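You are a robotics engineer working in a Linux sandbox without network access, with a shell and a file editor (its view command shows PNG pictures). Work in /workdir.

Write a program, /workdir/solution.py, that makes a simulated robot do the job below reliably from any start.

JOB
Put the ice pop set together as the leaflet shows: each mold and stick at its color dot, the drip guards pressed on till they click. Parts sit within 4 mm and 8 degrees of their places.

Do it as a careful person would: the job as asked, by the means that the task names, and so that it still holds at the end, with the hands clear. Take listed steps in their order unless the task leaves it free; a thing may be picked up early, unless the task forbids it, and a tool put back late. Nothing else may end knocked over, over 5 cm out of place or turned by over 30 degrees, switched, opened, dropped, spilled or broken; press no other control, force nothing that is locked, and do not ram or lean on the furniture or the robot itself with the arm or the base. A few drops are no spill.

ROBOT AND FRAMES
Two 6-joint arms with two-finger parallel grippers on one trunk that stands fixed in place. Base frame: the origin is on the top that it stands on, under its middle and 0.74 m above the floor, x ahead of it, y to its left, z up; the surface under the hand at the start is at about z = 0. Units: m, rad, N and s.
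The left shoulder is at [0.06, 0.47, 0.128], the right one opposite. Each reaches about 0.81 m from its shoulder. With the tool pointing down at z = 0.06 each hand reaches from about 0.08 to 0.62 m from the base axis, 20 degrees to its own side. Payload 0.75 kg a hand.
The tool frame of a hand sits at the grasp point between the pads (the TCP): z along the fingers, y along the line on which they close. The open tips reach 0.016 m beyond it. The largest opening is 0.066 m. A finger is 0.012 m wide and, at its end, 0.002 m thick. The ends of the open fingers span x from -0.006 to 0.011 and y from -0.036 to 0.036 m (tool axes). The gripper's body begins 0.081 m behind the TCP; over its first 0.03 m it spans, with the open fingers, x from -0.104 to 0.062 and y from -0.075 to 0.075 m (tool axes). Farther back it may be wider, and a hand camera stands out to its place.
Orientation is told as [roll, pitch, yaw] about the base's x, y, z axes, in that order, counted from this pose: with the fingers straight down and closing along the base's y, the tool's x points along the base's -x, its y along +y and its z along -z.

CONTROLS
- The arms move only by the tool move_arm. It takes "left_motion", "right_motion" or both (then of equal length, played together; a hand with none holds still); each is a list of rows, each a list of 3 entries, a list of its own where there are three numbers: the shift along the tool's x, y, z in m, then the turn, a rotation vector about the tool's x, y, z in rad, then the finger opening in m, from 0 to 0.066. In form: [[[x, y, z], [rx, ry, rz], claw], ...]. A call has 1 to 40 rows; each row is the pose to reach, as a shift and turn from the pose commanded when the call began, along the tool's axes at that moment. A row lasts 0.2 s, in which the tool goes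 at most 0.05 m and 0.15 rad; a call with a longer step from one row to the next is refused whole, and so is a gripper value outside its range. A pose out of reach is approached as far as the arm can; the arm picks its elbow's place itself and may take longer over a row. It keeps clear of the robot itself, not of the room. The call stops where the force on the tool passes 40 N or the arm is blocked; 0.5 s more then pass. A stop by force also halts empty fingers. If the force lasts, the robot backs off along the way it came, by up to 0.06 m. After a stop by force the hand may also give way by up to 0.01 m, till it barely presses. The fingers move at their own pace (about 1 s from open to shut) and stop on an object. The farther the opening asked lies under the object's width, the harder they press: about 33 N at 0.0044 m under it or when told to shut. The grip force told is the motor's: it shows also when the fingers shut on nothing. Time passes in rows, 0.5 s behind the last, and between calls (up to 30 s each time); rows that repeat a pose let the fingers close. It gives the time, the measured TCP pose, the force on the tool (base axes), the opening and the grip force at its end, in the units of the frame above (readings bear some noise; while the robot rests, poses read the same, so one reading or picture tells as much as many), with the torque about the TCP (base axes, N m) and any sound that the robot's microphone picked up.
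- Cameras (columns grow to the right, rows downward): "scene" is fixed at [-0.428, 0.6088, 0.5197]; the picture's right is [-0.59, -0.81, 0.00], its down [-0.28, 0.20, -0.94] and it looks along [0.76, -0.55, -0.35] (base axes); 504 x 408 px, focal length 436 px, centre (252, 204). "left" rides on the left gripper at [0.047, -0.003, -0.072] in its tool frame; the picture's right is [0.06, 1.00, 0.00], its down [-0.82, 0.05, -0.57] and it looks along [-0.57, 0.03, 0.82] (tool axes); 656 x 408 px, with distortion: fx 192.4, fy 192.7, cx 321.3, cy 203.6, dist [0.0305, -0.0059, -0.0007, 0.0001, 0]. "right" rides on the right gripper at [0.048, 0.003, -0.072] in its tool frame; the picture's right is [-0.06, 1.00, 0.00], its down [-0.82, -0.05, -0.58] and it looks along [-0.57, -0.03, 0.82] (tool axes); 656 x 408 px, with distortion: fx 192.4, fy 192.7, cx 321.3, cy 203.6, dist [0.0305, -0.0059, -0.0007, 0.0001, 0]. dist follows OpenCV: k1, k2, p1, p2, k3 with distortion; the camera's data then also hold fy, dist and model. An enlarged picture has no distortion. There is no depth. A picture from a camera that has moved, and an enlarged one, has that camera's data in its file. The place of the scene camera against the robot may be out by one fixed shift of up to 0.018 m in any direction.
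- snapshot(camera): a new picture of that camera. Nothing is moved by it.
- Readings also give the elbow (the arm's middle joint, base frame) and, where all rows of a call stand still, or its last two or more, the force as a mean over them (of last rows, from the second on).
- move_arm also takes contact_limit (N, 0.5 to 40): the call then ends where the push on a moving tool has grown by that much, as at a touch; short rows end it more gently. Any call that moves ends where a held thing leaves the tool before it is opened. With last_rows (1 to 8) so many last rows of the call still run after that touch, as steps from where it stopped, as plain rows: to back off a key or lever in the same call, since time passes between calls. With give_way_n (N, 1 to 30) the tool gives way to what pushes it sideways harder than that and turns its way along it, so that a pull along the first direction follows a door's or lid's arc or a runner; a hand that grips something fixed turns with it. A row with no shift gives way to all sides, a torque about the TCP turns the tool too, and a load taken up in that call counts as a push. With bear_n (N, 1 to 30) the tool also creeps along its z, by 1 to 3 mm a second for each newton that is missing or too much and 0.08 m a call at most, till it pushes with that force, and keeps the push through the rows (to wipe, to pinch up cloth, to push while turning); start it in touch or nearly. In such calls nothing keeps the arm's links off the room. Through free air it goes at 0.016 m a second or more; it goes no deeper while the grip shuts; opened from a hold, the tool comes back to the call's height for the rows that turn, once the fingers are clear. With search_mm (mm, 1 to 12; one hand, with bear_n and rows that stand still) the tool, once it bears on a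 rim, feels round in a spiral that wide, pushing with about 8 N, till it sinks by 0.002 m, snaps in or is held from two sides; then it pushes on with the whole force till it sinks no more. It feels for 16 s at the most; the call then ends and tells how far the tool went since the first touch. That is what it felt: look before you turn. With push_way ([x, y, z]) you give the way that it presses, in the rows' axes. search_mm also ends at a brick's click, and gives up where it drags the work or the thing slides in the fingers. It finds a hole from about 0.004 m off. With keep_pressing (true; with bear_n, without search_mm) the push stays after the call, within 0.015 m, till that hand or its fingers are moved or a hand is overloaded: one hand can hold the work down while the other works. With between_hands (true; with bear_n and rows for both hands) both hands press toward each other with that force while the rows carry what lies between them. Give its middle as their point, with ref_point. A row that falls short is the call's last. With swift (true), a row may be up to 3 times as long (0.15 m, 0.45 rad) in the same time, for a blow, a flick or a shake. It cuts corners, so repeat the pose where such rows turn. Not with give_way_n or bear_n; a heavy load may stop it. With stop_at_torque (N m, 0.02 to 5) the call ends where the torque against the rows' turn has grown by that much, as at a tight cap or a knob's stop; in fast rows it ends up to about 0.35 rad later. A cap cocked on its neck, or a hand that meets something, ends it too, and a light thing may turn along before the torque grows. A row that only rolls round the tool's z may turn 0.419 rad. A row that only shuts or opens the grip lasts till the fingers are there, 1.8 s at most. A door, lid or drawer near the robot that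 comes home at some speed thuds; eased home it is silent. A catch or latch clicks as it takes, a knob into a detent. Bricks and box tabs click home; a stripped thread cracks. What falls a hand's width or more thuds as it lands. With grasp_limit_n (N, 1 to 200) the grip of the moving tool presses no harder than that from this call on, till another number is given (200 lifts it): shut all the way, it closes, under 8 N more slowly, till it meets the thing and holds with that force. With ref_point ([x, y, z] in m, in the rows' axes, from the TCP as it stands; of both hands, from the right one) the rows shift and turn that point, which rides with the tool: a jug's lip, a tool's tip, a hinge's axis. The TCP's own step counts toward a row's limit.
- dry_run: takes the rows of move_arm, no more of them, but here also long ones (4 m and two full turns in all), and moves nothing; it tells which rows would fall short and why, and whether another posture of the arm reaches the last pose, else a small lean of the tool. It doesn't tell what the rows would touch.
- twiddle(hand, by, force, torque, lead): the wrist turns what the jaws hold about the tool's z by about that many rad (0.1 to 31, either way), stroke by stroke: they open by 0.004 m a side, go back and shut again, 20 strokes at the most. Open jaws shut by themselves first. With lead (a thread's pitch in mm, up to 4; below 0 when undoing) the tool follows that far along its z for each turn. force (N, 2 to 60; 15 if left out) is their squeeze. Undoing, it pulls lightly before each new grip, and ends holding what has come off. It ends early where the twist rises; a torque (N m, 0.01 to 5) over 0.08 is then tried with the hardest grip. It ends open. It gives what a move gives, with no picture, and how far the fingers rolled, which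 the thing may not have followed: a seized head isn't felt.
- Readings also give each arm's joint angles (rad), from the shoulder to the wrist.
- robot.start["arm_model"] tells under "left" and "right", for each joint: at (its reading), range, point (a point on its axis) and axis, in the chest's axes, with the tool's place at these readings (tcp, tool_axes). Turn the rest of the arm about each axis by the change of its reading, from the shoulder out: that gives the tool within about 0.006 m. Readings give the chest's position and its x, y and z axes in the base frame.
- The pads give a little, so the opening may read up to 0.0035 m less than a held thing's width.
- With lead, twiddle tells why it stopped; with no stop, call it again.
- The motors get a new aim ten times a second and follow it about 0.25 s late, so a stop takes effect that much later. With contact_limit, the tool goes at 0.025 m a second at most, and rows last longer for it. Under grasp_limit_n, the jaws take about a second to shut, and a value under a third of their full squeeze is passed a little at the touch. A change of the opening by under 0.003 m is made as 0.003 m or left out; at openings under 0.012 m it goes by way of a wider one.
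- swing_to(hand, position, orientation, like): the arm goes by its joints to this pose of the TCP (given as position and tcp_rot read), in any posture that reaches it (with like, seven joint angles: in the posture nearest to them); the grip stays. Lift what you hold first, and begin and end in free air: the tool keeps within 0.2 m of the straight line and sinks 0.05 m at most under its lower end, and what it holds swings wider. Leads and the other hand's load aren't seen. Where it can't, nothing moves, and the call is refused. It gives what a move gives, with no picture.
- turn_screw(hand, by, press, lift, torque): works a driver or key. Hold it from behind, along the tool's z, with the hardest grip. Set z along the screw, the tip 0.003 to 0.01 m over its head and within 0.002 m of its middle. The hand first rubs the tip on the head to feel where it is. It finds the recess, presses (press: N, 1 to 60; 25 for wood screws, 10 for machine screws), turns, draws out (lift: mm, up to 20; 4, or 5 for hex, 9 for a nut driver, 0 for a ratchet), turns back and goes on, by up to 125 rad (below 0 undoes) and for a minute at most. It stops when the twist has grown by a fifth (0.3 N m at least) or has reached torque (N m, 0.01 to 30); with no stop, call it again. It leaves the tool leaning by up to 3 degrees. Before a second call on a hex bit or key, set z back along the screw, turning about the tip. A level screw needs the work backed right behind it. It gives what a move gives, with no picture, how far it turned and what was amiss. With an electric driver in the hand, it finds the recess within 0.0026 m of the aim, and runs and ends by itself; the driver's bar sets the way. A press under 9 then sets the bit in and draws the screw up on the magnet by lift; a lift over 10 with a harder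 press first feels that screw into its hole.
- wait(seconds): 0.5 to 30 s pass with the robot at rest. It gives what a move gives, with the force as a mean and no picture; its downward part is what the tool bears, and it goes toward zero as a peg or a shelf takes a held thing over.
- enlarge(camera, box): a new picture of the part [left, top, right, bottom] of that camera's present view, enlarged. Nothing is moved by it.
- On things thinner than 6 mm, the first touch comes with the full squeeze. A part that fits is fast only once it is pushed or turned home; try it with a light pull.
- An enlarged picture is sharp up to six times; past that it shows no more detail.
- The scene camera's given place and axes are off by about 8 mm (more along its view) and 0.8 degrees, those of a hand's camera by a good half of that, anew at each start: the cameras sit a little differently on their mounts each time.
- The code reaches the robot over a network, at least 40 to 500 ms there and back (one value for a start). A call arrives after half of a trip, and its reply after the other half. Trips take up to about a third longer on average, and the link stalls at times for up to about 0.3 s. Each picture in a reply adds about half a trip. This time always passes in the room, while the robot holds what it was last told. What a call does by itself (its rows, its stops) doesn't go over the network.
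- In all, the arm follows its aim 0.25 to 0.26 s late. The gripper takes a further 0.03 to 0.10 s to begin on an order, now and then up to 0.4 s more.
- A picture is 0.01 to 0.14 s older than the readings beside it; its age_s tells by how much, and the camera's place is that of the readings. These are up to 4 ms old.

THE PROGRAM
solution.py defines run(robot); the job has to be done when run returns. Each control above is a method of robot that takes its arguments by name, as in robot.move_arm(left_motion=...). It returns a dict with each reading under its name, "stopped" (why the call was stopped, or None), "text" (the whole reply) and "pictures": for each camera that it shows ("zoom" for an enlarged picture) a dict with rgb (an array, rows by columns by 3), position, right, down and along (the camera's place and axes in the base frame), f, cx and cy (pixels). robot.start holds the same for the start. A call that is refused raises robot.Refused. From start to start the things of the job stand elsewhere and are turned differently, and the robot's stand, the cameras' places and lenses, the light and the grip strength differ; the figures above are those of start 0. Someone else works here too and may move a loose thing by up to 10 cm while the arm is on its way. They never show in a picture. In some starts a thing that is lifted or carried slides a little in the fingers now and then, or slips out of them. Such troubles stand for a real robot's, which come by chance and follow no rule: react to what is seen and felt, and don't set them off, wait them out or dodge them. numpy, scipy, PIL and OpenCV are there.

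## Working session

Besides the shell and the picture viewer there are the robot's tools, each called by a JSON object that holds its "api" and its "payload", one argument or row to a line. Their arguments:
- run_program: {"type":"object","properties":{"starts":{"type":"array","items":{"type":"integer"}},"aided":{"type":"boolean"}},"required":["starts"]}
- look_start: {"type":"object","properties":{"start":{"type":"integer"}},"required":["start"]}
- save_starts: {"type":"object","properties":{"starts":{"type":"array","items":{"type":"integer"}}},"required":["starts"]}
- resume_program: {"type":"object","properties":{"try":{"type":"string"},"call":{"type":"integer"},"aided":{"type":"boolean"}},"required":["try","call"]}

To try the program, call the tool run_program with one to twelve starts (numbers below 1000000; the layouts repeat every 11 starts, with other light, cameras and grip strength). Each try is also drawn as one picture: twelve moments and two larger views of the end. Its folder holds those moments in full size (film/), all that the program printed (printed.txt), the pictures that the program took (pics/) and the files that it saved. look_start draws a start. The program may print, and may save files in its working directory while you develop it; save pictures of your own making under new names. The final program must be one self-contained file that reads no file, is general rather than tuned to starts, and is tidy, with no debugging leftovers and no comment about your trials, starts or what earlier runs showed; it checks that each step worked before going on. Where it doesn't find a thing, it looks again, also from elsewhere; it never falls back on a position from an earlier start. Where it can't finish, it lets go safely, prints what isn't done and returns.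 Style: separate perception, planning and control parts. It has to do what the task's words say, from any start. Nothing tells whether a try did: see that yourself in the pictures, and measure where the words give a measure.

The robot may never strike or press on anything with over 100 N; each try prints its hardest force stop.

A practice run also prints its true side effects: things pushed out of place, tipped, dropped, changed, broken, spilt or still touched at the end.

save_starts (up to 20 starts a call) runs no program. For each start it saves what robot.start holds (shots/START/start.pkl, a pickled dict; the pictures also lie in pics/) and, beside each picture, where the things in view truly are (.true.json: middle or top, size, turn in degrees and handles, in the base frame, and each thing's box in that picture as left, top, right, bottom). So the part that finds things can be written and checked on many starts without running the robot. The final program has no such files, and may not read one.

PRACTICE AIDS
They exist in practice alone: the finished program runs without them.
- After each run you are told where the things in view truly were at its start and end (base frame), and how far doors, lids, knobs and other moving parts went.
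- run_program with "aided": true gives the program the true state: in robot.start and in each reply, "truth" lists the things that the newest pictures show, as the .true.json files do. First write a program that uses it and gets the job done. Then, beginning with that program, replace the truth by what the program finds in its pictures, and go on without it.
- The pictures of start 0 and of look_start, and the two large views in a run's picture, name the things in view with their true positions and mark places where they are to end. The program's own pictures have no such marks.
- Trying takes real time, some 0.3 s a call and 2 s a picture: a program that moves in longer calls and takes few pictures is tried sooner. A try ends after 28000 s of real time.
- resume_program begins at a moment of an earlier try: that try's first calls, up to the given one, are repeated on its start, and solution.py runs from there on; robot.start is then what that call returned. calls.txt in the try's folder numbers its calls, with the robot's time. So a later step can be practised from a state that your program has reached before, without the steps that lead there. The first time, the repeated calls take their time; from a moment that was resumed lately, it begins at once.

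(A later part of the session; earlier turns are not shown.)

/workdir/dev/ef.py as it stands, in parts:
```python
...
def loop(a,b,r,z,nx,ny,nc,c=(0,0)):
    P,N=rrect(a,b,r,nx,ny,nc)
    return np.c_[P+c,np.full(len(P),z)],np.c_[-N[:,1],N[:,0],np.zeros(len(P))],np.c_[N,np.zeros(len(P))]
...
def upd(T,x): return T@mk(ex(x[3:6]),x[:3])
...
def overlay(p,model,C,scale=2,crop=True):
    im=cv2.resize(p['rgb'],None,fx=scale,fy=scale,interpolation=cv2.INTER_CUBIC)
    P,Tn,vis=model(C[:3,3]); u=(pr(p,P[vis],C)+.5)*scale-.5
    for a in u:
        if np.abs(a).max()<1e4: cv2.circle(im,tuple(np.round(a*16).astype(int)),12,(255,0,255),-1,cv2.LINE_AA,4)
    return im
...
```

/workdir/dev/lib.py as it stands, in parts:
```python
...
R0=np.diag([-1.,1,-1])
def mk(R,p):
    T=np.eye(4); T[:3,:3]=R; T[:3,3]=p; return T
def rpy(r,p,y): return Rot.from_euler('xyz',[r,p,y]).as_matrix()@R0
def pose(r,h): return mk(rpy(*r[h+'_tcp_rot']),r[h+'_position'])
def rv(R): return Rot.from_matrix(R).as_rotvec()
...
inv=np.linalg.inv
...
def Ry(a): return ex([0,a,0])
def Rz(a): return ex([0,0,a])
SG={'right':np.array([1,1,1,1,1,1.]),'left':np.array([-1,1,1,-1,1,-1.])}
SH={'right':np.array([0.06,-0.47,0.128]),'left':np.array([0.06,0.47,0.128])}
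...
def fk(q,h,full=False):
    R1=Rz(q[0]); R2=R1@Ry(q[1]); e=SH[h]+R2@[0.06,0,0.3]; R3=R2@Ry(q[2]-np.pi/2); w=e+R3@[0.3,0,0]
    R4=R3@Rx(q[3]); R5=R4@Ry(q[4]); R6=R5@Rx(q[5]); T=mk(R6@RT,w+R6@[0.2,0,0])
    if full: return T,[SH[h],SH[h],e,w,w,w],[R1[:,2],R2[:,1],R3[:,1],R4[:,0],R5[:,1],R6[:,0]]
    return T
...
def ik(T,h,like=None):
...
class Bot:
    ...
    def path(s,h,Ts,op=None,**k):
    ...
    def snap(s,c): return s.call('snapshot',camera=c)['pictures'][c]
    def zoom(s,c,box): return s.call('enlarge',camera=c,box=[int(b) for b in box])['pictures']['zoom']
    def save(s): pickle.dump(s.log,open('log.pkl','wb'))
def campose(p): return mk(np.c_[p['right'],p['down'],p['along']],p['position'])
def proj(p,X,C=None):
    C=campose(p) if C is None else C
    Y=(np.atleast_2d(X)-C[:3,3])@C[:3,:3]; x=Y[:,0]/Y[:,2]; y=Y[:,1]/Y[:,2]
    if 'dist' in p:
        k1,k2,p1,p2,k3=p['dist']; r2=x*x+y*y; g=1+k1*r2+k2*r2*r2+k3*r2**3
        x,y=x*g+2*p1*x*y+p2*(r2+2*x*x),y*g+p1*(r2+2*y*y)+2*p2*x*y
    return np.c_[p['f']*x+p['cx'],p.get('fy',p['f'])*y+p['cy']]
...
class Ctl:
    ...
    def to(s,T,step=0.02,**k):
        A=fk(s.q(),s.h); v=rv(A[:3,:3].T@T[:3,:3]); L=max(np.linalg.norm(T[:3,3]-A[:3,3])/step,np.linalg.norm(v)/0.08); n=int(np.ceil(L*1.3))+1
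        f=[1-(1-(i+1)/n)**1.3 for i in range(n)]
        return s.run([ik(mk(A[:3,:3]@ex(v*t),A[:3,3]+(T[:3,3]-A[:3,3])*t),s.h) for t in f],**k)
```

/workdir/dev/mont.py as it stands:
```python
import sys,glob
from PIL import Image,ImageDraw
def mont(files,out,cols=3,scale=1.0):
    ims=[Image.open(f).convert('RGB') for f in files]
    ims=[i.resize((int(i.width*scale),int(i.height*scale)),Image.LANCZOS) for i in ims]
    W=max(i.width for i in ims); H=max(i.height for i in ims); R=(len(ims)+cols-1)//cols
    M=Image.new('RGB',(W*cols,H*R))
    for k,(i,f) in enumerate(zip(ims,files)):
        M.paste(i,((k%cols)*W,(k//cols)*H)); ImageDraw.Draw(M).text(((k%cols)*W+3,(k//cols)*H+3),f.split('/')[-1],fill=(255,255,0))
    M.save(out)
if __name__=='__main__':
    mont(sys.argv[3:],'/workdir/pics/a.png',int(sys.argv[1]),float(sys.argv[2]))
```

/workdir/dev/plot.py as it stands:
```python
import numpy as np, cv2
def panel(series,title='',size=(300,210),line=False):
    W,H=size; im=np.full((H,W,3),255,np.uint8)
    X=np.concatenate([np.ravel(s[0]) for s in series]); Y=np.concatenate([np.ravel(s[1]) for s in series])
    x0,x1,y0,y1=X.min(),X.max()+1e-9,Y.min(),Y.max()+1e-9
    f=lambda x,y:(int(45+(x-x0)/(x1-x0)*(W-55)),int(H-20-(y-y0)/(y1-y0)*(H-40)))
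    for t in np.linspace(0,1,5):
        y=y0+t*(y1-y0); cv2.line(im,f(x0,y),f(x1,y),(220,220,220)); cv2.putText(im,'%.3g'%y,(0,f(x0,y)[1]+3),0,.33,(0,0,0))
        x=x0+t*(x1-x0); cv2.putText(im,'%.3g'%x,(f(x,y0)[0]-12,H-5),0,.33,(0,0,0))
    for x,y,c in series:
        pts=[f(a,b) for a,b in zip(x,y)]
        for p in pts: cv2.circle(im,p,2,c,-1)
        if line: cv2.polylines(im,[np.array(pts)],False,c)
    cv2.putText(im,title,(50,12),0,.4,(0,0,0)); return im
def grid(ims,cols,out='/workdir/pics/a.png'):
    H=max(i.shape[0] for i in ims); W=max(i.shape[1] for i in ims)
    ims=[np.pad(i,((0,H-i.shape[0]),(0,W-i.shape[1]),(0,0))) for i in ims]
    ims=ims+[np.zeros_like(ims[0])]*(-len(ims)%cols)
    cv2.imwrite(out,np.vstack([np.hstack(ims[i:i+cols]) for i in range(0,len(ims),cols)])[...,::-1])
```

```bash
cd /workdir; head -27 runs/007_start0/printed.txt | cut -c1-125
```

```text
big   err mm [ 0.7 -1.2 -1.2] qe [-1.5 -4.4  2.2  9.  -7.  -2.6] d [ 1  1 -1 -1 -1  1] tau [ 0.2 -0.   0.4] F [-1.1, -1.1, 0.
again err mm [ 0.2 -0.1 -2. ] qe [-0.2 -3.5 -1.9  1.7  2.8 -1.6] d [-1 -1  1  1 -1 -1] tau [-0.2  0.1 -0.2] F [0.8, 0.7, -0.9
again err mm [ 0.5  0.7 -1.1] qe [ 0.4 -3.1  0.5 -0.   3.6 -1.6] d [ 0 -1 -1  1  1 -1] tau [ 0.8 -0.8 -3.1] F [2.6, 9.9, 2.8]
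small err mm [-0.4 -1.  -0.4] qe [ 0.2  1.8 -4.1 -0.1  0.2  0.5] d [ 1  1 -1  0  1 -1] tau [0.  0.5 0.1] F [0.3, 0.8, -1.2]
small err mm [-0.5 -0.9  1.4] qe [-0.4  2.4  1.   0.3 -5.   0.9] d [ 1  1 -1  0  1  1] tau [-0.   0.8  1.2] F [-1.0, -2.5, -2
small err mm [0.4 0.  1.7] qe [-0.1  1.6  3.1  2.2 -2.   1.5] d [ 1  1 -1  0 -1  1] tau [-0.2  0.2  0.1] F [0.6, -0.1, -0.6]
small err mm [-0.7  0.3  0.8] qe [-1.   1.7 -0.2 -1.8  0.9 -2.4] d [-1  1  0  1  1  1] tau [ 0.  -0.2 -1. ] F [1.4, 3.3, 1.1]
small err mm [ 0.6 -0.2  0.5] qe [ 0.6  0.1  1.2  1.9 -0.4  2.7] d [ 1  0  1 -1 -1  0] tau [0.5 0.8 1.5] F [-2.6, -3.1, -2.6]
small err mm [-0.4  0.1  0.1] qe [-0.3  0.1 -0.  -1.6  0.1 -0.2] d [-1  1  0  1 -1  1] tau [-0.1 -0.3 -1.5] F [2.2, 4.4, 1.6]
small err mm [ 0.8 -0.5 -1.8] qe [ 1.2 -2.2 -3.   2.1  3.1 -0.1] d [ 1 -1  1 -1 -1  1] tau [ 0.4  0.3 -0.1] F [-0.5, 1.4, -0.
small err mm [-0.2 -1.   0.3] qe [-0.2  2.2 -2.3  1.6 -1.1  0.7] d [ 1  1 -1  1  1  1] tau [-0.6  0.5  1. ] F [0.3, -2.8, -0.
down  err mm [0.5 0.7 0.7] qe [ 0.4 -0.5  3.1 -0.1  0.5  0.7] d [ 0  1  1  1 -1  1] tau [-0.1 -0.3 -0.4] F [0.6, 0.9, 1.2]
down  err mm [-0.   0.2  1.1] qe [-0.5  1.1  1.8  0.4 -1.2  0.7] d [ 1  1  1  0 -1  1] tau [ 0.3 -0.8 -1.6] F [1.0, 4.0, 2.3]
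down  err mm [-0.5  0.1  0. ] qe [-0.5 -0.5  0.6 -1.6 -0.5 -1.3] d [-1  1  1  0 -1  1] tau [ 0.1 -1.  -2.1] F [1.9, 5.3, 2.8]
up    err mm [ 0.6  0.3 -4.5] qe [ 2.1 -8.9 -2.2 -2.3  3.6  0.7] d [-1 -1 -1 -1  1 -1] tau [ 0.1  0.3 -0.7] F [1.1, 3.5, 0.0]
wait [ 0.8  0.4 -3.9]
big   err mm [-0.3  0.5  1.2] qe [-0.2  3.1  1.1 -2.8  0.4  4.5] d [-1 -1  1 -1  1 -1] tau [ 0.2  0.1 -1.4] F [3.4, 3.3, 0.6]
again err mm [-0.6  0.2  0.7] qe [-0.5  3.8 -0.8 -2.   0.7 -2.5] d [ 0  1  1 -1  0  1] tau [-0.2  0.4 -0.6] F [3.0, 1.4, -0.8
again err mm [-0.3  0.   0.8] qe [-1.6  3.  -0.1  0.7  0.3 -2.5] d [-1  1 -1 -1  1 -1] tau [-0.   0.1 -0.1] F [0.5, 0.5, 0.0]
small err mm [ 0.4  0.3 -0. ] qe [ 0.8 -1.7  1.  -1.5  1.3  0.2] d [-1 -1  1  1  1 -1] tau [-0.1 -0.1 -1.2] F [2.8, 1.7, 2.3]
small err mm [-0.1  0.3 -0.3] qe [-1.7 -1.5  0.2  0.4  0.5 -2.2] d [ 1 -1  1 -1  1  1] tau [-0.2 -0.  -1.6] F [4.6, 2.4, 1.3]
small err mm [ 0.2 -0.4 -0.2] qe [ 0.8 -0.7 -0.4  0.9  0.3 -0.4] d [-1  1 -1  0 -1 -1] tau [-0.4  0.  -0.8] F [3.0, 0.4, 0.4]
small err mm [-0.9 -0.5  0.8] qe [-0.6  4.3 -1.1 -0.1 -2.2 -0.5] d [-1  1 -1  1  1 -1] tau [-0.1 -0.1 -1.2] F [2.9, 1.6, 2.1]
small err mm [0.2 1.3 0.2] qe [-4.2 -3.1  3.2  0.4  0.2 -4.8] d [-1 -1  1  0  0 -1] tau [ 0.2 -0.2 -1.9] F [3.8, 4.1, 2.8]
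small err mm [ 0.5 -0.6 -0.7] qe [ 2.9 -2.1 -1.1  0.1  1.6  9.8] d [-1 -1  1  1 -1 -1] tau [-0.3  0.3 -0.5] F [3.1, 0.5, -0.8
small err mm [-0.1  0.1 -0.8] qe [-2.  -2.4 -0.6  1.7  0.6 -3.7] d [-1 -1  1  0  1  1] tau [-0.3  0.1 -1.6] F [5.1, 2.0, 0.9]
small err mm [ 0.  -0.5  0.2] qe [ 0.7  1.2 -0.3  1.6 -0.5 -0.8] d [-1 -1  1  1 -1 -1] tau [ 0.2  0.  -2.5] F [6.1, 5.4, 2.2]
```

```bash
cd /workdir/dev
cat > t5.py <<'E'
from ef import *
np.set_printoptions(precision=2,suppress=True,linewidth=170)
D,items=pickle.load(open('standviews.pkl','rb'))
for run in ['006_start0','006_start3']:
  st=pickle.load(open(f'/workdir/runs/{run}/log.pkl','rb'))[0][2]
  I=[v for v in items if v['run']==run and np.linalg.norm((v['S']@v['C']-campose(v['p']))[:3,3])<0.03]
  X0={h:inv(fk(np.array(st['arm_model'][h]['at'])[[0,1,3,4,5,6]]*SG[h],h))@campose(st['pictures'][h]) for h in SG}
  for v in I: v['q']=ik(campose(v['p'])@inv(X0[v['h']]),v['h'])
  def par(x,h):
      y=x[3+18*(h=='left'):][:18]
      return y[:6],upd(X0[h],y[6:12]),mk(np.eye(3),SH[h])@upd(np.eye(4),y[12:18])@mk(np.eye(3),-SH[h])
  def res(x):
        S=I[0]['S']@mk(Rz(x[2]),[x[0],x[1],0]); out=[]; P={h:par(x,h) for h in SG}
        for v in I:
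            o,X,B=P[v['h']]
            E=inv(B@fk(v['q']+o,v['h'])@X)@S@v['C']; out.append(np.r_[E[:3,3]*2000,np.degrees(rv(E[:3,:3]))*10])
        return np.r_[np.ravel(out),x[:2]/0.0003,x[2]/0.005,x[3:]/np.tile([.02,.02,.02,.05,.03,.03]+[.005]*3+[.008]*3+[.003]*3+[.006]*3,2)]
  s=least_squares(res,np.zeros(39),loss='soft_l1',x_scale=0.01)
  cal={h:par(s.x,h)+(X0[h],) for h in SG}; cal['S']=I[0]['S']@mk(Rz(s.x[2]),[s.x[0],s.x[1],0]); pickle.dump(cal,open(f'cal_{run[4:]}.pkl','wb'))
  print(s.x[:3]*1000); print(s.x[3:21]*1000); print(s.x[21:]*1000)
E
python3 t5.py
cat >> lib.py <<'E'
class Cal:
    def __init__(s,name): s.d=pickle.load(open(f'/workdir/dev/cal_{name}.pkl','rb')); s.S=s.d['S']
    def cmd(s,T,h):
        o,X,B,X0=s.d[h]; return fk(ik(inv(B)@T,h)-o,h)
    def tool(s,T,h):
        o,X,B,X0=s.d[h]; return B@fk(ik(T,h)+o,h)
    def cam(s,p,h):
        o,X,B,X0=s.d[h]; return s.tool(campose(p)@inv(X0),h)@X
E
cd ..; cat > solution.py <<'E'
import sys; sys.path.insert(0,'/workdir/dev')
from lib import *
np.set_printoptions(precision=1,suppress=True,linewidth=150)
def run(robot):
    b=Bot(robot); K=Cal('start0'); C={h:Ctl(b,h) for h in SG}
    def go(h,T,tag='',n=1,tol=0.0005,**k):
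        for i in range(n):
            C[h].to(K.cmd(T,h),**k); e=(K.tool(pose(b.r,h),h)-T)[:3,3]
            if np.linalg.norm(e[:2])<tol and abs(e[2])<0.0015: break
        print(tag,i,'err',e*1000,'F',b.r[h+'_wrist_force'],'op',b.r[h+'_opening'],b.r[h+'_grasp_force'],[l for l in b.r['text'].split('\n') if ':' not in l or 'sound' in l or 'hear' in l])
    def grip(h,op,**k):
        r=b.path(h,[b.cmd[h]]*2,op=op,**k); print('grip',r[h+'_opening'],r[h+'_grasp_force'])
    def z(h,X,half):
        p=b.snap(h); Cm=K.cam(p,h); u,v=proj(p,X,Cm)[0]; hw=half*656/408
        u=np.clip(u,hw,656-hw); v=np.clip(v,half,408-half); b.zoom(h,[u-hw,v-half,u+hw,v+half])
    up=lambda T,d: mk(T[:3,:3],T[:3,3]+[0,0,d])
    def look(h,X,az,dist,half,el=0.5):
        d=np.array([np.cos(az)*np.cos(el),np.sin(az)*np.cos(el),-np.sin(el)]); Rt=Rz(az)@Ry(-(np.pi/2-el))@R0
        go(h,mk(Rt,np.array(X)-d*dist-Rt[:,0]*0.047),'look'); z(h,X,half)
    # fingers at several openings
    for h in SG:
        go(h,mk(rpy(0,0,0),[0.3,0.42*(1 if h=='left' else -1),0.3]))
    h='right'; go(h,mk(rpy(0,0,0),[0.25,-0.3,0.25]))
    for op in [0.04,0.015,0.066]:
        grip('left',op); b.snap('left'); b.zoom('left',[200,130,440,280])
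    h='left'; M=mk(rpy(0,0,np.radians(-139+90)),[0.275,0.279,0.098])
    go(h,up(M,0.1),'',1); go(h,up(M,0.045),'pre',2); z(h,[0.275,0.279,0.07],90)
    go(h,up(M,-0.004),'grasp',2); grip(h,0.0,grasp_limit_n=20); z(h,[0.275,0.279,0.07],110)
    go(h,up(M,0.06),'lift'); 
    P=K.S@mk(rpy(0,0,np.radians(-90-90)),[0.093,0.008,0.094]); P[:3,:3]=rpy(0,0,np.radians(107-90-180))
    go(h,mk(rpy(0,0,-1.5),[0.25,0.12,0.2]),'mid')
    look('right',[0.25,0.12,0.16],1.2,0.2,60,0.25)
    go('right',mk(rpy(0,0,0),[0.25,-0.3,0.25]))
    go(h,up(P,0.05),'over'); go(h,up(P,0.022),'hover',4); z(h,P[:3,3]-[0,0,.05],100)
    for d in [0.014,0.007,0.0,-0.004,-0.008]: go(h,up(P,d),'ins %g'%d)
    z(h,P[:3,3]-[0,0,.05],100); grip(h,0.045); z(h,P[:3,3]-[0,0,.05],100); go(h,up(P,0.06),'up'); z(h,P[:3,3],80)
    go(h,mk(rpy(0,0,-1.5),[0.25,0.3,0.25]),'away')
    h='right'; G=mk(rpy(0,0,0),[0.245,-0.319,0.031])
    go(h,up(G,0.04),'pre',2); z(h,[0.245,-0.319,0.02],80); grip(h,0.05); go(h,G,'grasp',2); grip(h,0.0,grasp_limit_n=200); z(h,[0.245,-0.319,0.02],100)
    go(h,up(G,0.15),'lift'); z(h,[0.245,-0.319,0.17],100)
    go(h,mk(rpy(0,0,0),[0.28,-0.12,0.2]),'show',2)
    look('left',[0.28,-0.12,0.186],-1.3,0.16,35,0.0); look('left',[0.28,-0.12,0.186],-1.3,0.16,35,-0.2)
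    go('left',mk(rpy(0,0,-1.5),[0.25,0.3,0.25]),'away')
    P=mk(rpy(0,0,np.radians(17)),P[:3,3]*[1,1,0]+[0,0,0.116])
    go(h,up(P,0.04),'over'); z(h,P[:3,3]-[0,0,.02],100); go(h,up(P,0.016),'hover',4); z(h,P[:3,3]-[0,0,.02],100)
    b.save()
E
```

```text
[-0.04  0.01 -4.25]
[ 15.28   5.99  -2.78 -52.74   8.58 -15.14   4.37  -0.25  -0.26 -11.29   5.66   1.62   1.57   3.59   0.04  -3.69  -4.36   1.11]
[ 28.24   6.74  -1.01 -87.97  -3.48  16.2    0.98   3.78   7.19   2.14  -1.12   0.31  -1.64   3.27   1.23   0.57  -7.43   1.52]
[ 0.   -0.02  3.32]
[  8.53  -6.39   4.18 -21.51 -13.92  39.96   3.57  -0.4   -3.16  -4.54  -1.17   0.85  -1.45  -0.27   0.05   1.24   4.33   0.71]
[ 4.73  5.   -2.48  2.93 26.04 12.72  0.93 -1.32  1.4   0.2   1.94  2.3   2.47 -1.25  0.39  2.23 -3.56  0.42]
```

{"api": "run_program", "payload": {
  "starts": [0],
  "aided": true
}}

```text
start 0: the program ran to its end; ended at 127 s after 80 calls; force stops 0; side effects: pop guard is still touched; picture: runs/008_start0/film.png
truly, at the start (base frame, m): ice pop stand middle [0.239, -0.045, 0.009], turned 107.0 degrees; ice pop mold middle [0.472, 0.3, 0.012], turned -170.0 degrees; ice pop stick middle [0.35, -0.318, 0.064], turned -90.0 degrees; ice pop mold middle [0.216, 0.189, 0.053], turned 94.0 degrees; ice pop stick middle [0.35, -0.444, 0.064], turned -90.0 degrees; ice pop mold middle [0.352, 0.158, 0.053], turned -90.0 degrees; ice pop stick middle [0.35, -0.256, 0.064], turned -90.0 degrees; ice pop mold middle [0.275, 0.279, 0.053], turned -139.0 degrees; ice pop stick middle [0.35, -0.382, 0.064], turned -90.0 degrees; drip guard middle [0.262, -0.239, 0.017], turned -179.0 degrees; drip guard middle [0.245, -0.319, 0.017], turned -90.0 degrees; drip guard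 middle [0.285, -0.392, 0.017], turned -124.0 degrees; drip guard middle [0.201, -0.481, 0.013], turned -109.0 degrees; stick board middle [0.295, -0.35, 0.022], turned -90.0 degrees; leaflet middle [0.554, -0.396, 0.133], turned -89.0 degrees; mold board middle [0.3, 0.2, 0.012], turned -90.0 degrees
truly, at the end (base frame, m): ice pop stand middle [0.24, -0.044, 0.009], turned 107.0 degrees; ice pop mold middle [0.472, 0.3, 0.012], turned -170.0 degrees; ice pop stick middle [0.35, -0.318, 0.064], turned -90.0 degrees; ice pop mold middle [0.216, 0.189, 0.053], turned 94.0 degrees; ice pop stick middle [0.35, -0.444, 0.064], turned -90.0 degrees; ice pop mold middle [0.352, 0.158, 0.053], turned -90.0 degrees; ice pop stick middle [0.35, -0.256, 0.064], turned -90.0 degrees; ice pop mold middle [0.205, 0.042, 0.049], turned 107.0 degrees; ice pop stick middle [0.35, -0.382, 0.064], turned -90.0 degrees; drip guard middle [0.262, -0.239, 0.017], turned -179.0 degrees; drip guard middle [0.206, 0.041, 0.12], turned -73.0 degrees; drip guard middle [0.285, -0.392, 0.017], turned -124.0 degrees; drip guard middle [0.201, -0.481, 0.013], turned -109.0 degrees; mold board middle [0.3, 0.2, 0.012], turned -90.0 degrees; stick board middle [0.295, -0.35, 0.022], turned -90.0 degrees
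 0 err [ 0.1 -0.4 -0.8] F [3.6, -0.3, 3.9] op 0.0659 0.1 []
 0 err [-0.1 -0.4  0.3] F [5.6, -0.9, 6.1] op 0.0659 0.1 []
 0 err [ 0.3 -0.3  0.2] F [2.2, 0.6, 1.8] op 0.0659 0.1 []
grip 0.04 0.0
grip 0.015 0.2
grip 0.0658 0.1
 0 err [-1.   0.5  0.5] F [-2.5, 2.2, -1.7] op 0.0658 0.0 []
pre 1 err [ 0.7  0.  -0.6] F [1.7, -0.9, -2.3] op 0.0658 0.1 []
grasp 1 err [ 0.7  0.3 -0.7] F [2.2, -0.9, -1.5] op 0.0658 0.0 []
grip 0.026 19.8
lift 0 err [-1.   1.4 -1.6] F [-0.2, 0.8, -2.9] op 0.026 19.4 []
mid 0 err [-1.6  0.6 -1.1] F [-3.1, 6.7, -6.3] op 0.026 19.5 []
look 0 err [-1.3 -0.7 -2.4] F [-0.6, 0.4, 0.6] op 0.0659 0.1 []
 0 err [ 1.5 -1.7  0.5] F [2.7, 2.7, 3.2] op 0.0659 0.0 []
over 0 err [ 2.  -1.7 -1.1] F [-0.1, -3.3, -0.2] op 0.026 19.2 []
hover 3 err [ 0.7 -0.5  0. ] F [1.8, -4.6, 0.1] op 0.026 19.3 []
ins 0.014 0 err [-0.5  1.   0.7] F [1.2, -3.5, 0.9] op 0.026 19.1 []
ins 0.007 0 err [ 0.2 -0.1  0.8] F [0.4, -5.9, 1.6] op 0.026 19.0 []
ins 0 0 err [-0.4  1.5  0.4] F [-2.4, 8.7, -2.3] op 0.026 19.3 []
ins -0.004 0 err [-0.4  0.8 -0.2] F [-2.1, 7.5, -3.2] op 0.026 19.0 []
ins -0.008 0 err [-0.4 -0.4  2.2] F [-0.3, 1.4, 4.3] op 0.026 19.8 []
grip 0.0449 0.1
up 0 err [ 0.1 -0.2 -5.8] F [-0.4, 0.4, -2.0] op 0.0449 0.1 []
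away 0 err [-2.2 -1.8  2.3] F [0.9, 0.5, -0.8] op 0.0449 0.0 []
pre 1 err [ 0.5 -0.8  0.3] F [3.1, 1.8, -0.7] op 0.0659 0.0 []
grip 0.05 0.1
grasp 1 err [-0.6 -1.1 -0.2] F [-2.3, -1.8, -2.5] op 0.05 0.0 []
grip 0.0353 32.5
lift 0 err [-0.4  0.8 -1.3] F [2.0, 0.2, -2.6] op 0.0353 33.6 []
show 1 err [-0.6  0.7 -0.5] F [1.8, 2.0, 1.7] op 0.0353 33.0 []
look 0 err [ 3.5  2.  -2.6] F [1.2, 2.8, -1.2] op 0.0449 0.0 []
look 0 err [ 1.5 -0.2  2.1] F [1.4, -1.2, -1.9] op 0.0449 0.1 []
away 0 err [-3.3  0.1 -1. ] F [-0.5, 0.0, -0.1] op 0.0449 0.1 []
over 0 err [ 1.8 -1.2 -0.1] F [-3.8, -11.5, -5.8] op 0.0353 33.4 []
hover 3 err [ 0.2 -0.4  1.7] F [0.6, 1.5, 0.6] op 0.0353 33.6 []
```

```bash
cd /workdir; python3 dev/mont.py 4 0.75 $(ls runs/008_start0/pics/*_zoom.png | sed -n 2,17p)
```

```text
(no output)
```

View /workdir/pics/a.png

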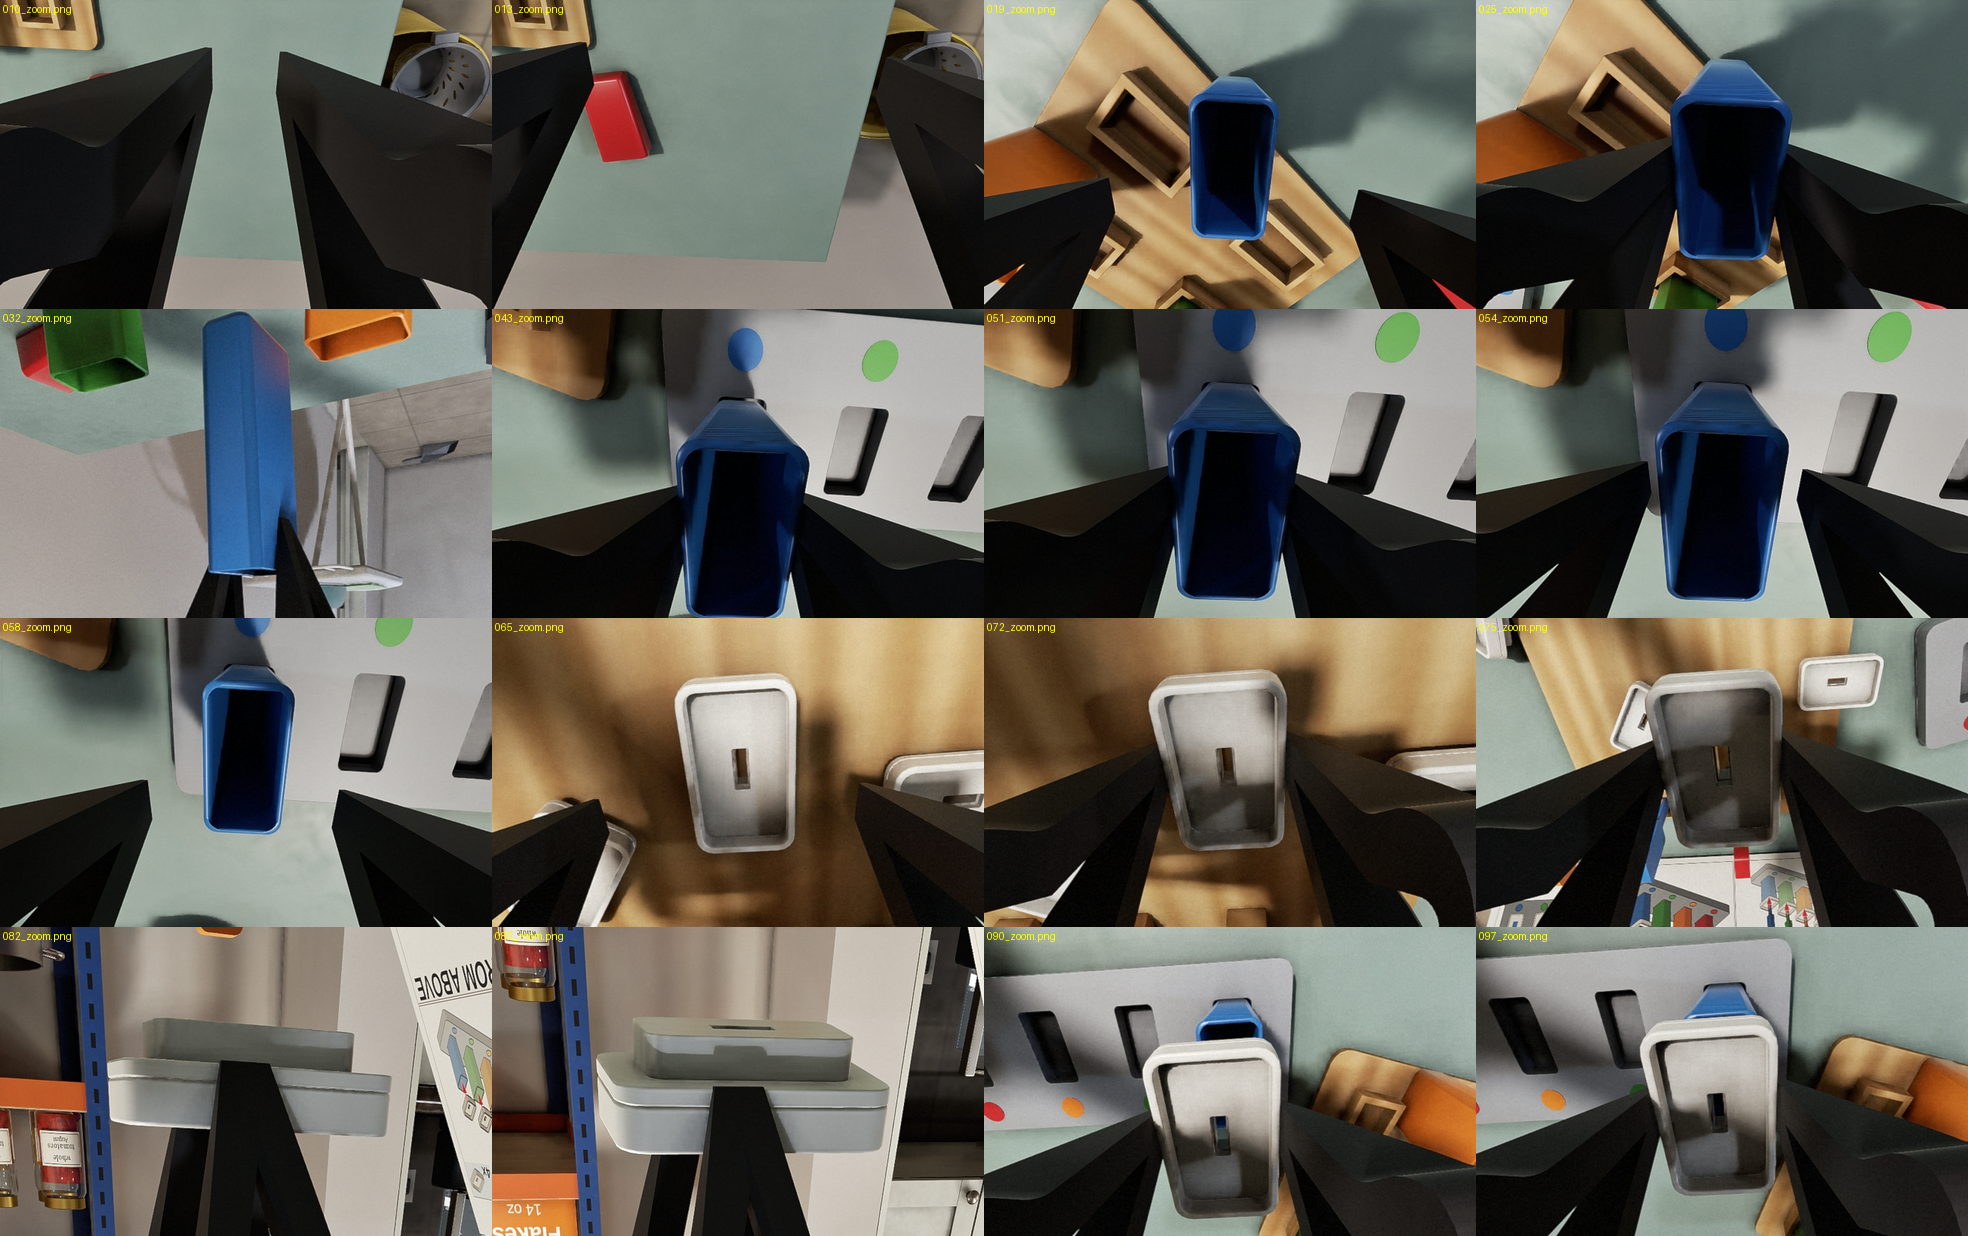

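```bash
cd /workdir; tail -4 runs/008_start0/calls.txt; python3 - <<'E'
s=open('solution.py').read()
head=s[:s.index("    # fingers at several")]
head=head.replace("b=Bot(robot);","b=Bot(robot); b.op['right']=0.0;").replace("[l for l in b.r['text'].split('\\n') if ':' not in l or 'sound' in l or 'hear' in l]","{k:v for k,v in b.r.items() if not k.startswith(('left','right','chest','text','truth','pict','clock'))}")
body='''
    h='right'
    def tr(n): print([(t['centre'],t['yaw'],t['tilt']) for t in b.truth if t['name']==n and t['centre'][1]>0.0 and t['centre'][1]<0.1])
    P=mk(rpy(0,0,np.radians(17)),[0.205,0.042,0.110])
    go(h,up(P,0.02),'hover',4); go(h,up(P,0.012),'hover',4);
    for d in [0.008,0.005,0.002,0.0]: go(h,up(P,d),'ins %g'%d); b.snap(h); tr('drip guard')
    for i in range(12):
        Cm=b.cmd[h].copy(); Cm[2,3]-=0.004; r=b.path(h,[Cm,Cm])
        print('press at',K.tool(pose(r,h),h)[:3,3]*1000,r[h+'_wrist_force'],{k:v for k,v in b.r.items() if not k.startswith(('left','right','chest','text','truth','pict','clock'))})
        if r['stopped'] or np.linalg.norm(r[h+'_wrist_force'])>33: break
    z(h,P[:3,3],100); tr('drip guard')
    go(h,K.tool(pose(b.r,h),h),'relax'); grip(h,0.05); go(h,up(P,0.06),'up'); z(h,P[:3,3],80); tr('drip guard')
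    look('left',[0.205,0.042,0.09],-1.3,0.18,60,0.5)
    go('left',mk(rpy(0,0,-1.5),[0.25,0.3,0.25]),'away')
    Rg=Ry(-0.35)@R0; G=mk(Rg,[0.35,-0.382,0.113])
    go(h,mk(Rg,[0.3,-0.1,0.2]),'mid'); go(h,up(G,0.08),'over'); grip(h,0.03); go(h,up(G,0.035),'pre',2); z(h,[0.35,-0.382,0.09],80)
    go(h,G,'grasp',2); grip(h,0.0,grasp_limit_n=200); z(h,[0.35,-0.382,0.09],100)
    go(h,up(G,0.05),'lift'); go(h,up(G,0.1),'lift'); z(h,[0.35,-0.382,0.18],100)
    go(h,mk(Rg,[0.28,-0.12,0.24]),'show',2)
    look('left',[0.28,-0.12,0.19],-1.3,0.2,75,0.0); look('left',[0.28,-0.12,0.19],-0.8,0.2,75,0.1)
    go('left',mk(rpy(0,0,-1.5),[0.25,0.3,0.25]),'away')
    P=mk(Rz(np.radians(17))@Rg,[0.205,0.042,0.098+0.035])
    go(h,up(P,0.1),'over'); z(h,P[:3,3],100); go(h,up(P,0.078),'hover',4); z(h,P[:3,3],70)
    for d in [0.072,0.066,0.06,0.04,0.02,0.005,0,-0.005,-0.01]: go(h,up(P,d),'ins %g'%d); b.snap(h); tr('ice pop stick')
    grip(h,0.03); go(h,up(P,0.06),'up'); z(h,P[:3,3],80)
    look('left',[0.205,0.042,0.09],-1.3,0.18,80,0.5); tr('ice pop stick')
    b.save()
'''
open('solution.py','w').write(head+body)
E
```

```text
77 125.5 s move_arm
78 127.1 s move_arm
79 127.1 s snapshot
80 127.2 s enlarge
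```

{"api": "resume_program", "payload": {
  "try": "runs/008_start0",
  "call": 78,
  "aided": true
}}

```text
start 0: the program crashed; ended at 211 s after 62 calls; force stops 0; side effects: pop stick blue is still touched; picture: runs/009_start0/film.png
truly, at the start (base frame, m): ice pop stand middle [0.239, -0.045, 0.009], turned 107.0 degrees; ice pop mold middle [0.472, 0.3, 0.012], turned -170.0 degrees; ice pop stick middle [0.35, -0.318, 0.064], turned -90.0 degrees; ice pop mold middle [0.216, 0.189, 0.053], turned 94.0 degrees; ice pop stick middle [0.35, -0.444, 0.064], turned -90.0 degrees; ice pop mold middle [0.352, 0.158, 0.053], turned -90.0 degrees; ice pop stick middle [0.35, -0.256, 0.064], turned -90.0 degrees; ice pop mold middle [0.275, 0.279, 0.053], turned -139.0 degrees; ice pop stick middle [0.35, -0.382, 0.064], turned -90.0 degrees; drip guard middle [0.262, -0.239, 0.017], turned -179.0 degrees; drip guard middle [0.245, -0.319, 0.017], turned -90.0 degrees; drip guard middle [0.285, -0.392, 0.017], turned -124.0 degrees; drip guard middle [0.201, -0.481, 0.013], turned -109.0 degrees; stick board middle [0.295, -0.35, 0.022], turned -90.0 degrees; leaflet middle [0.554, -0.396, 0.133], turned -89.0 degrees; mold board middle [0.3, 0.2, 0.012], turned -90.0 degrees
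truly, at the end (base frame, m): ice pop stand middle [0.24, -0.043, 0.009], turned 107.0 degrees; ice pop mold middle [0.472, 0.3, 0.012], turned -170.0 degrees; ice pop stick middle [0.349, -0.307, 0.064], turned -89.0 degrees; ice pop mold middle [0.216, 0.189, 0.053], turned 94.0 degrees; ice pop stick middle [0.352, -0.431, 0.064], turned -89.0 degrees; ice pop mold middle [0.352, 0.158, 0.053], turned -90.0 degrees; ice pop stick middle [0.348, -0.246, 0.064], turned -89.0 degrees; ice pop mold middle [0.206, 0.044, 0.049], turned 107.0 degrees; ice pop stick middle [0.28, -0.12, 0.194], turned -90.0 degrees; drip guard middle [0.26, -0.231, 0.017], turned -178.0 degrees; drip guard middle [0.206, 0.044, 0.096], turned -73.0 degrees; drip guard middle [0.286, -0.383, 0.017], turned -123.0 degrees; drip guard middle [0.203, -0.476, 0.009], turned -107.0 degrees; mold board middle [0.3, 0.2, 0.012], turned -90.0 degrees; stick board middle [0.295, -0.341, 0.022], turned -89.0 degrees; leaflet middle [0.554, -0.396, 0.133], turned -89.0 degrees
'}
press at [204.1  48.9 105.1] [-0.2, 1.5, 26.0] {'stopped': None}
[([0.205, 0.048, 0.096], -73.0, 2)]
relax 0 err [-0.6 -0.6  0.7] F [0.5, 4.0, 0.8] op 0.0353 32.6 {'stopped': None}
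grip 0.0503 0.1
up 0 err [0.2 0.1 2.4] F [-1.2, -2.7, -1.6] op 0.0503 0.2 {'stopped': None}
[([0.206, 0.044, 0.096], -73.0, 0)]
look 0 err [ 0.4  0.7 -0.3] F [2.0, -2.4, 2.8] op 0.0659 0.0 {'stopped': None}
away 0 err [-2.6 -0.9  0.3] F [-1.9, 3.3, -5.1] op 0.0659 0.0 {'stopped': None}
mid 0 err [-0.7  0.8 -4.1] F [2.8, 6.1, 0.1] op 0.0503 0.0 {'stopped': None}
over 0 err [ 0.2 -1.4 -4.9] F [5.1, 2.7, 3.2] op 0.0503 0.0 {'stopped': None}
grip 0.0302 0.1
pre 1 err [-0.6  0.1 -0.1] F [1.8, -0.5, 0.9] op 0.0302 0.0 {'stopped': None}
grasp 1 err [ 0.4 -0.2  0.3] F [-0.3, -0.8, -0.6] op 0.0302 0.0 {'stopped': None}
grip 0.009 33.1
lift 0 err [-1.1 -1.6 -3. ] F [-0.7, 0.3, -3.7] op 0.009 32.8 {'stopped': None}
lift 0 err [ 0.3 -2.9 -0.4] F [1.0, 0.2, 0.7] op 0.009 33.5 {'stopped': None}
show 1 err [-0.4  0.3  2.8] F [1.3, 0.3, -0.1] op 0.0088 32.9 {'stopped': None}
look 0 err [0.9 0.3 0.3] F [-1.2, 0.4, -0.2] op 0.0659 0.1 {'stopped': None}
look 0 err [ 70.6  46.3 -20. ] F [1.6, 0.3, -8.4] op 0.0659 0.0 {'stopped': None}
Traceback (most recent call last):
  File "solution.py", line 40, in run
    go('left',mk(rpy(0,0,-1.5),[0.25,0.3,0.25]),'away')
    ~~^^^^^^^^^^^^^^^^^^^^^^^^^^^^^^^^^^^^^^^^^^^^^^^^^
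  File "solution.py", line 8, in go
    C[h].to(K.cmd(T,h),**k); e=(K.tool(pose(b.r,h),h)-T)[:3,3]
    ~~~~~~~^^^^^^^^^^^^^^^^
  File "/workdir/dev/lib.py", line 112, in to
    return s.run([ik(mk(A[:3,:3]@ex(v*t),A[:3,3]+(T[:3,3]-A[:3,3])*t),s.h) for t in f],**k)
           ~~~~~^^^^^^^^^^^^^^^^^^^^^^^^^^^^^^^^^^^^^^^^^^^^^^^^^^^^^^^^^^^^^^^^^^^^^^^^^^^
  File "/workdir/dev/lib.py", line 106, in run
    r=s.b.path(s.h,[fk(x,s.h) for x in rows],**k)
  File "/workdir/dev/lib.py", line 54, in path
    r=s.call('move_arm',**{h+'_motion':rows},**k)
  File "/workdir/dev/lib.py", line 43, in call
    r=getattr(s.robot,name)(**k)
Refused: row 1 steps farther than a row can; nothing moved
```

```bash
cd /workdir; head -24 runs/009_start0/printed.txt | cut -c1-200;  python3 dev/mont.py 4 0.75 $(ls runs/009_start0/pics/*_zoom.png | tail -8)
```

```text
hover 3 err [-0.2 -0.6 -0.2] F [-0.4, -0.2, -0.2] op 0.0353 32.9 {'stopped': None}
hover 1 err [ 0.4  0.  -0.6] F [1.0, 3.1, 0.8] op 0.0353 32.9 {'stopped': None}
ins 0.008 0 err [-0.4  0.2 -1.3] F [1.2, 3.6, 0.0] op 0.0353 32.8 {'stopped': None}
[([0.206, 0.041, 0.103], -73.0, 0)]
ins 0.005 0 err [-0.3 -0.2 -1.2] F [-0.1, -3.6, -3.2] op 0.0353 33.0 {'stopped': None}
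[([0.206, 0.041, 0.1], -72.0, 0)]
ins 0.002 0 err [-0.7 -0.8 -0.7] F [-2.0, -9.5, -4.7] op 0.0353 32.4 {'stopped': None}
[([0.205, 0.04, 0.098], -73.0, 0)]
ins 0 0 err [-0.9  0.5  0.7] F [2.6, 6.6, 1.2] op 0.0353 33.3 {'stopped': None}
[([0.205, 0.042, 0.097], -73.0, 0)]
press at [204.7  43.7 110.6] [5.0, 15.2, 9.0] {'stopped': None}
press at [204.8  44.  110.5] [3.9, 14.1, 11.1] {'stopped': None}
press at [204.6  44.4 110.2] [3.9, 13.0, 13.9] {'stopped': None}
press at [204.3  44.5 110.1] [3.2, 11.0, 14.1] {'stopped': None}
press at [204.1  44.8 110.2] [3.5, 9.6, 16.3] {'stopped': None}
press at [204.   44.8 110.1] [2.8, 8.7, 20.4] {'stopped': None}
press at [204.1  45.2 110.1] [1.7, 7.0, 21.0] {'stopped': None}
press at [204.1  45.5 110.2] [1.1, 5.3, 24.6] {'stopped': None}
press at [204.2  46.5 110. ] [0.4, 4.4, 27.9] {'stopped': None}
press at [204.1  47.5 109.7] [1.0, 6.1, 29.5] {'stopped': None}
press at [203.8  48.  107.6] [0.1, 3.9, 26.8] {'stopped': None, 'heard': 'snap'}
press at [204.1  48.9 105.1] [-0.2, 1.5, 26.0] {'stopped': None}
[([0.205, 0.048, 0.096], -73.0, 2)]
relax 0 err [-0.6 -0.6  0.7] F [0.5, 4.0, 0.8] op 0.0353 32.6 {'stopped': None}
```

View /workdir/pics/a.png

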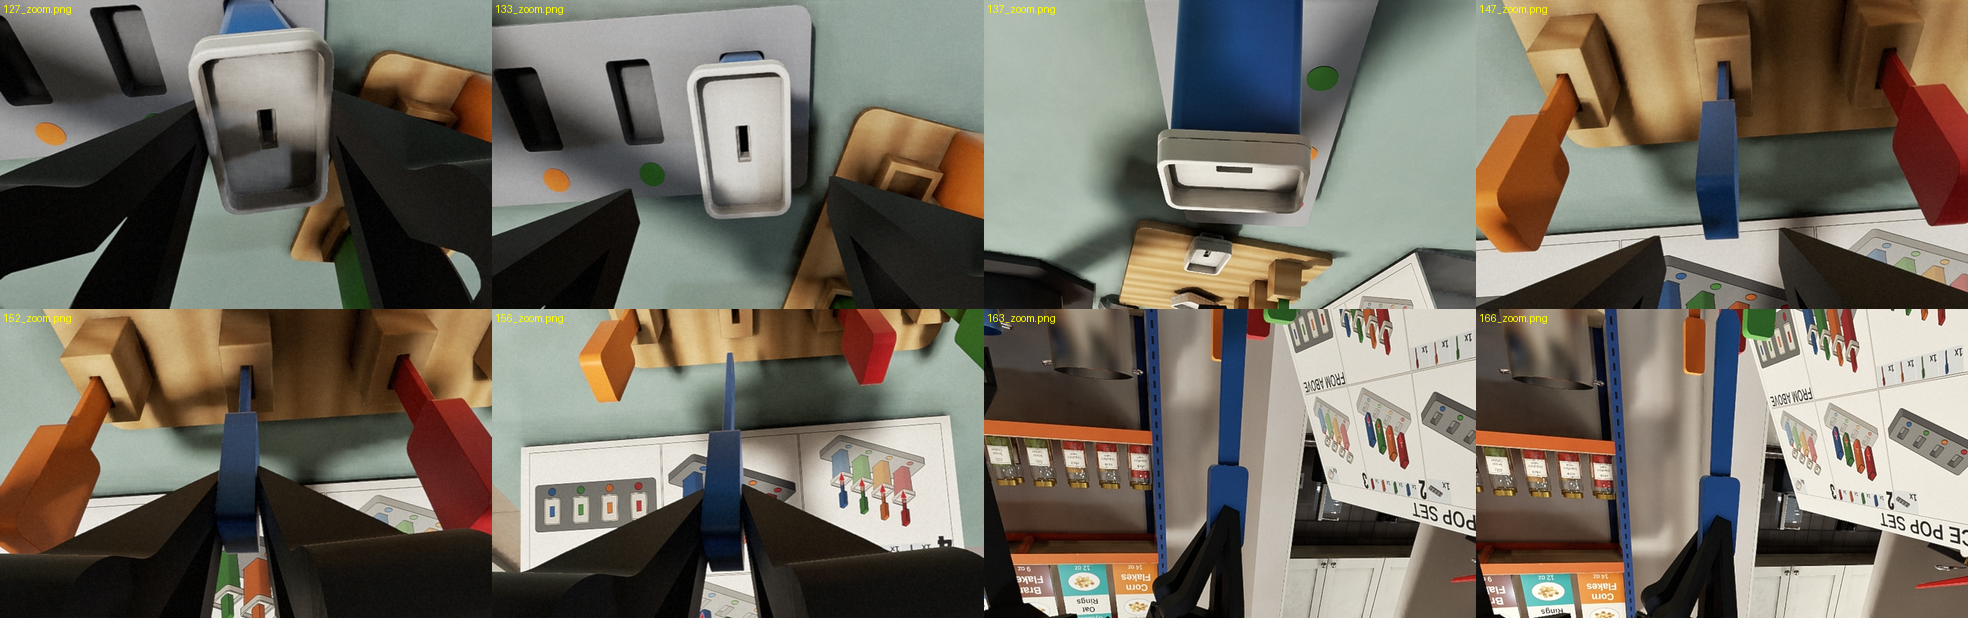

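```bash
cd /workdir; ls runs/009_start0/pics | tail -32 | tr '\n' ' '; cd dev; cat > t6.py <<'E'
from ef import *
from plot import grid
import json,glob
from PIL import Image
K=Cal('start0'); ims=[]
def load(f):
    p=json.load(open(f[:-4]+'.json')); p['rgb']=np.array(Image.open(f).convert('RGB')); return p
for f in sorted(glob.glob('/workdir/runs/009_start0/pics/*_right.png'))[-4:]:
    p=load(f); C=K.cam(p,'right'); 
    def m(cam):
        P,T,N=loop(.1,.12,.01,.008,40,40,3,(0.295,-0.35)); return P,T,np.ones(len(P),bool)
    ims.append(overlay(p,m,C,1)); cv2.putText(ims[-1],f[-14:],(5,400),0,.5,(255,255,0))
grid(ims,2)
E
python3 t6.py
```

```text
126_right.json 126_right.png 127_zoom.json 127_zoom.png 132_right.json 132_right.png 133_zoom.json 133_zoom.png 136_left.json 136_left.png 137_zoom.json 137_zoom.png 146_right.json 146_right.png 147_zoom.json 147_zoom.png 151_right.json 151_right.png 152_zoom.json 152_zoom.png 155_right.json 155_right.png 156_zoom.json 156_zoom.png 162_left.json 162_left.png 163_zoom.json 163_zoom.png 165_left.json 165_left.png 166_zoom.json 166_zoom.png 
```

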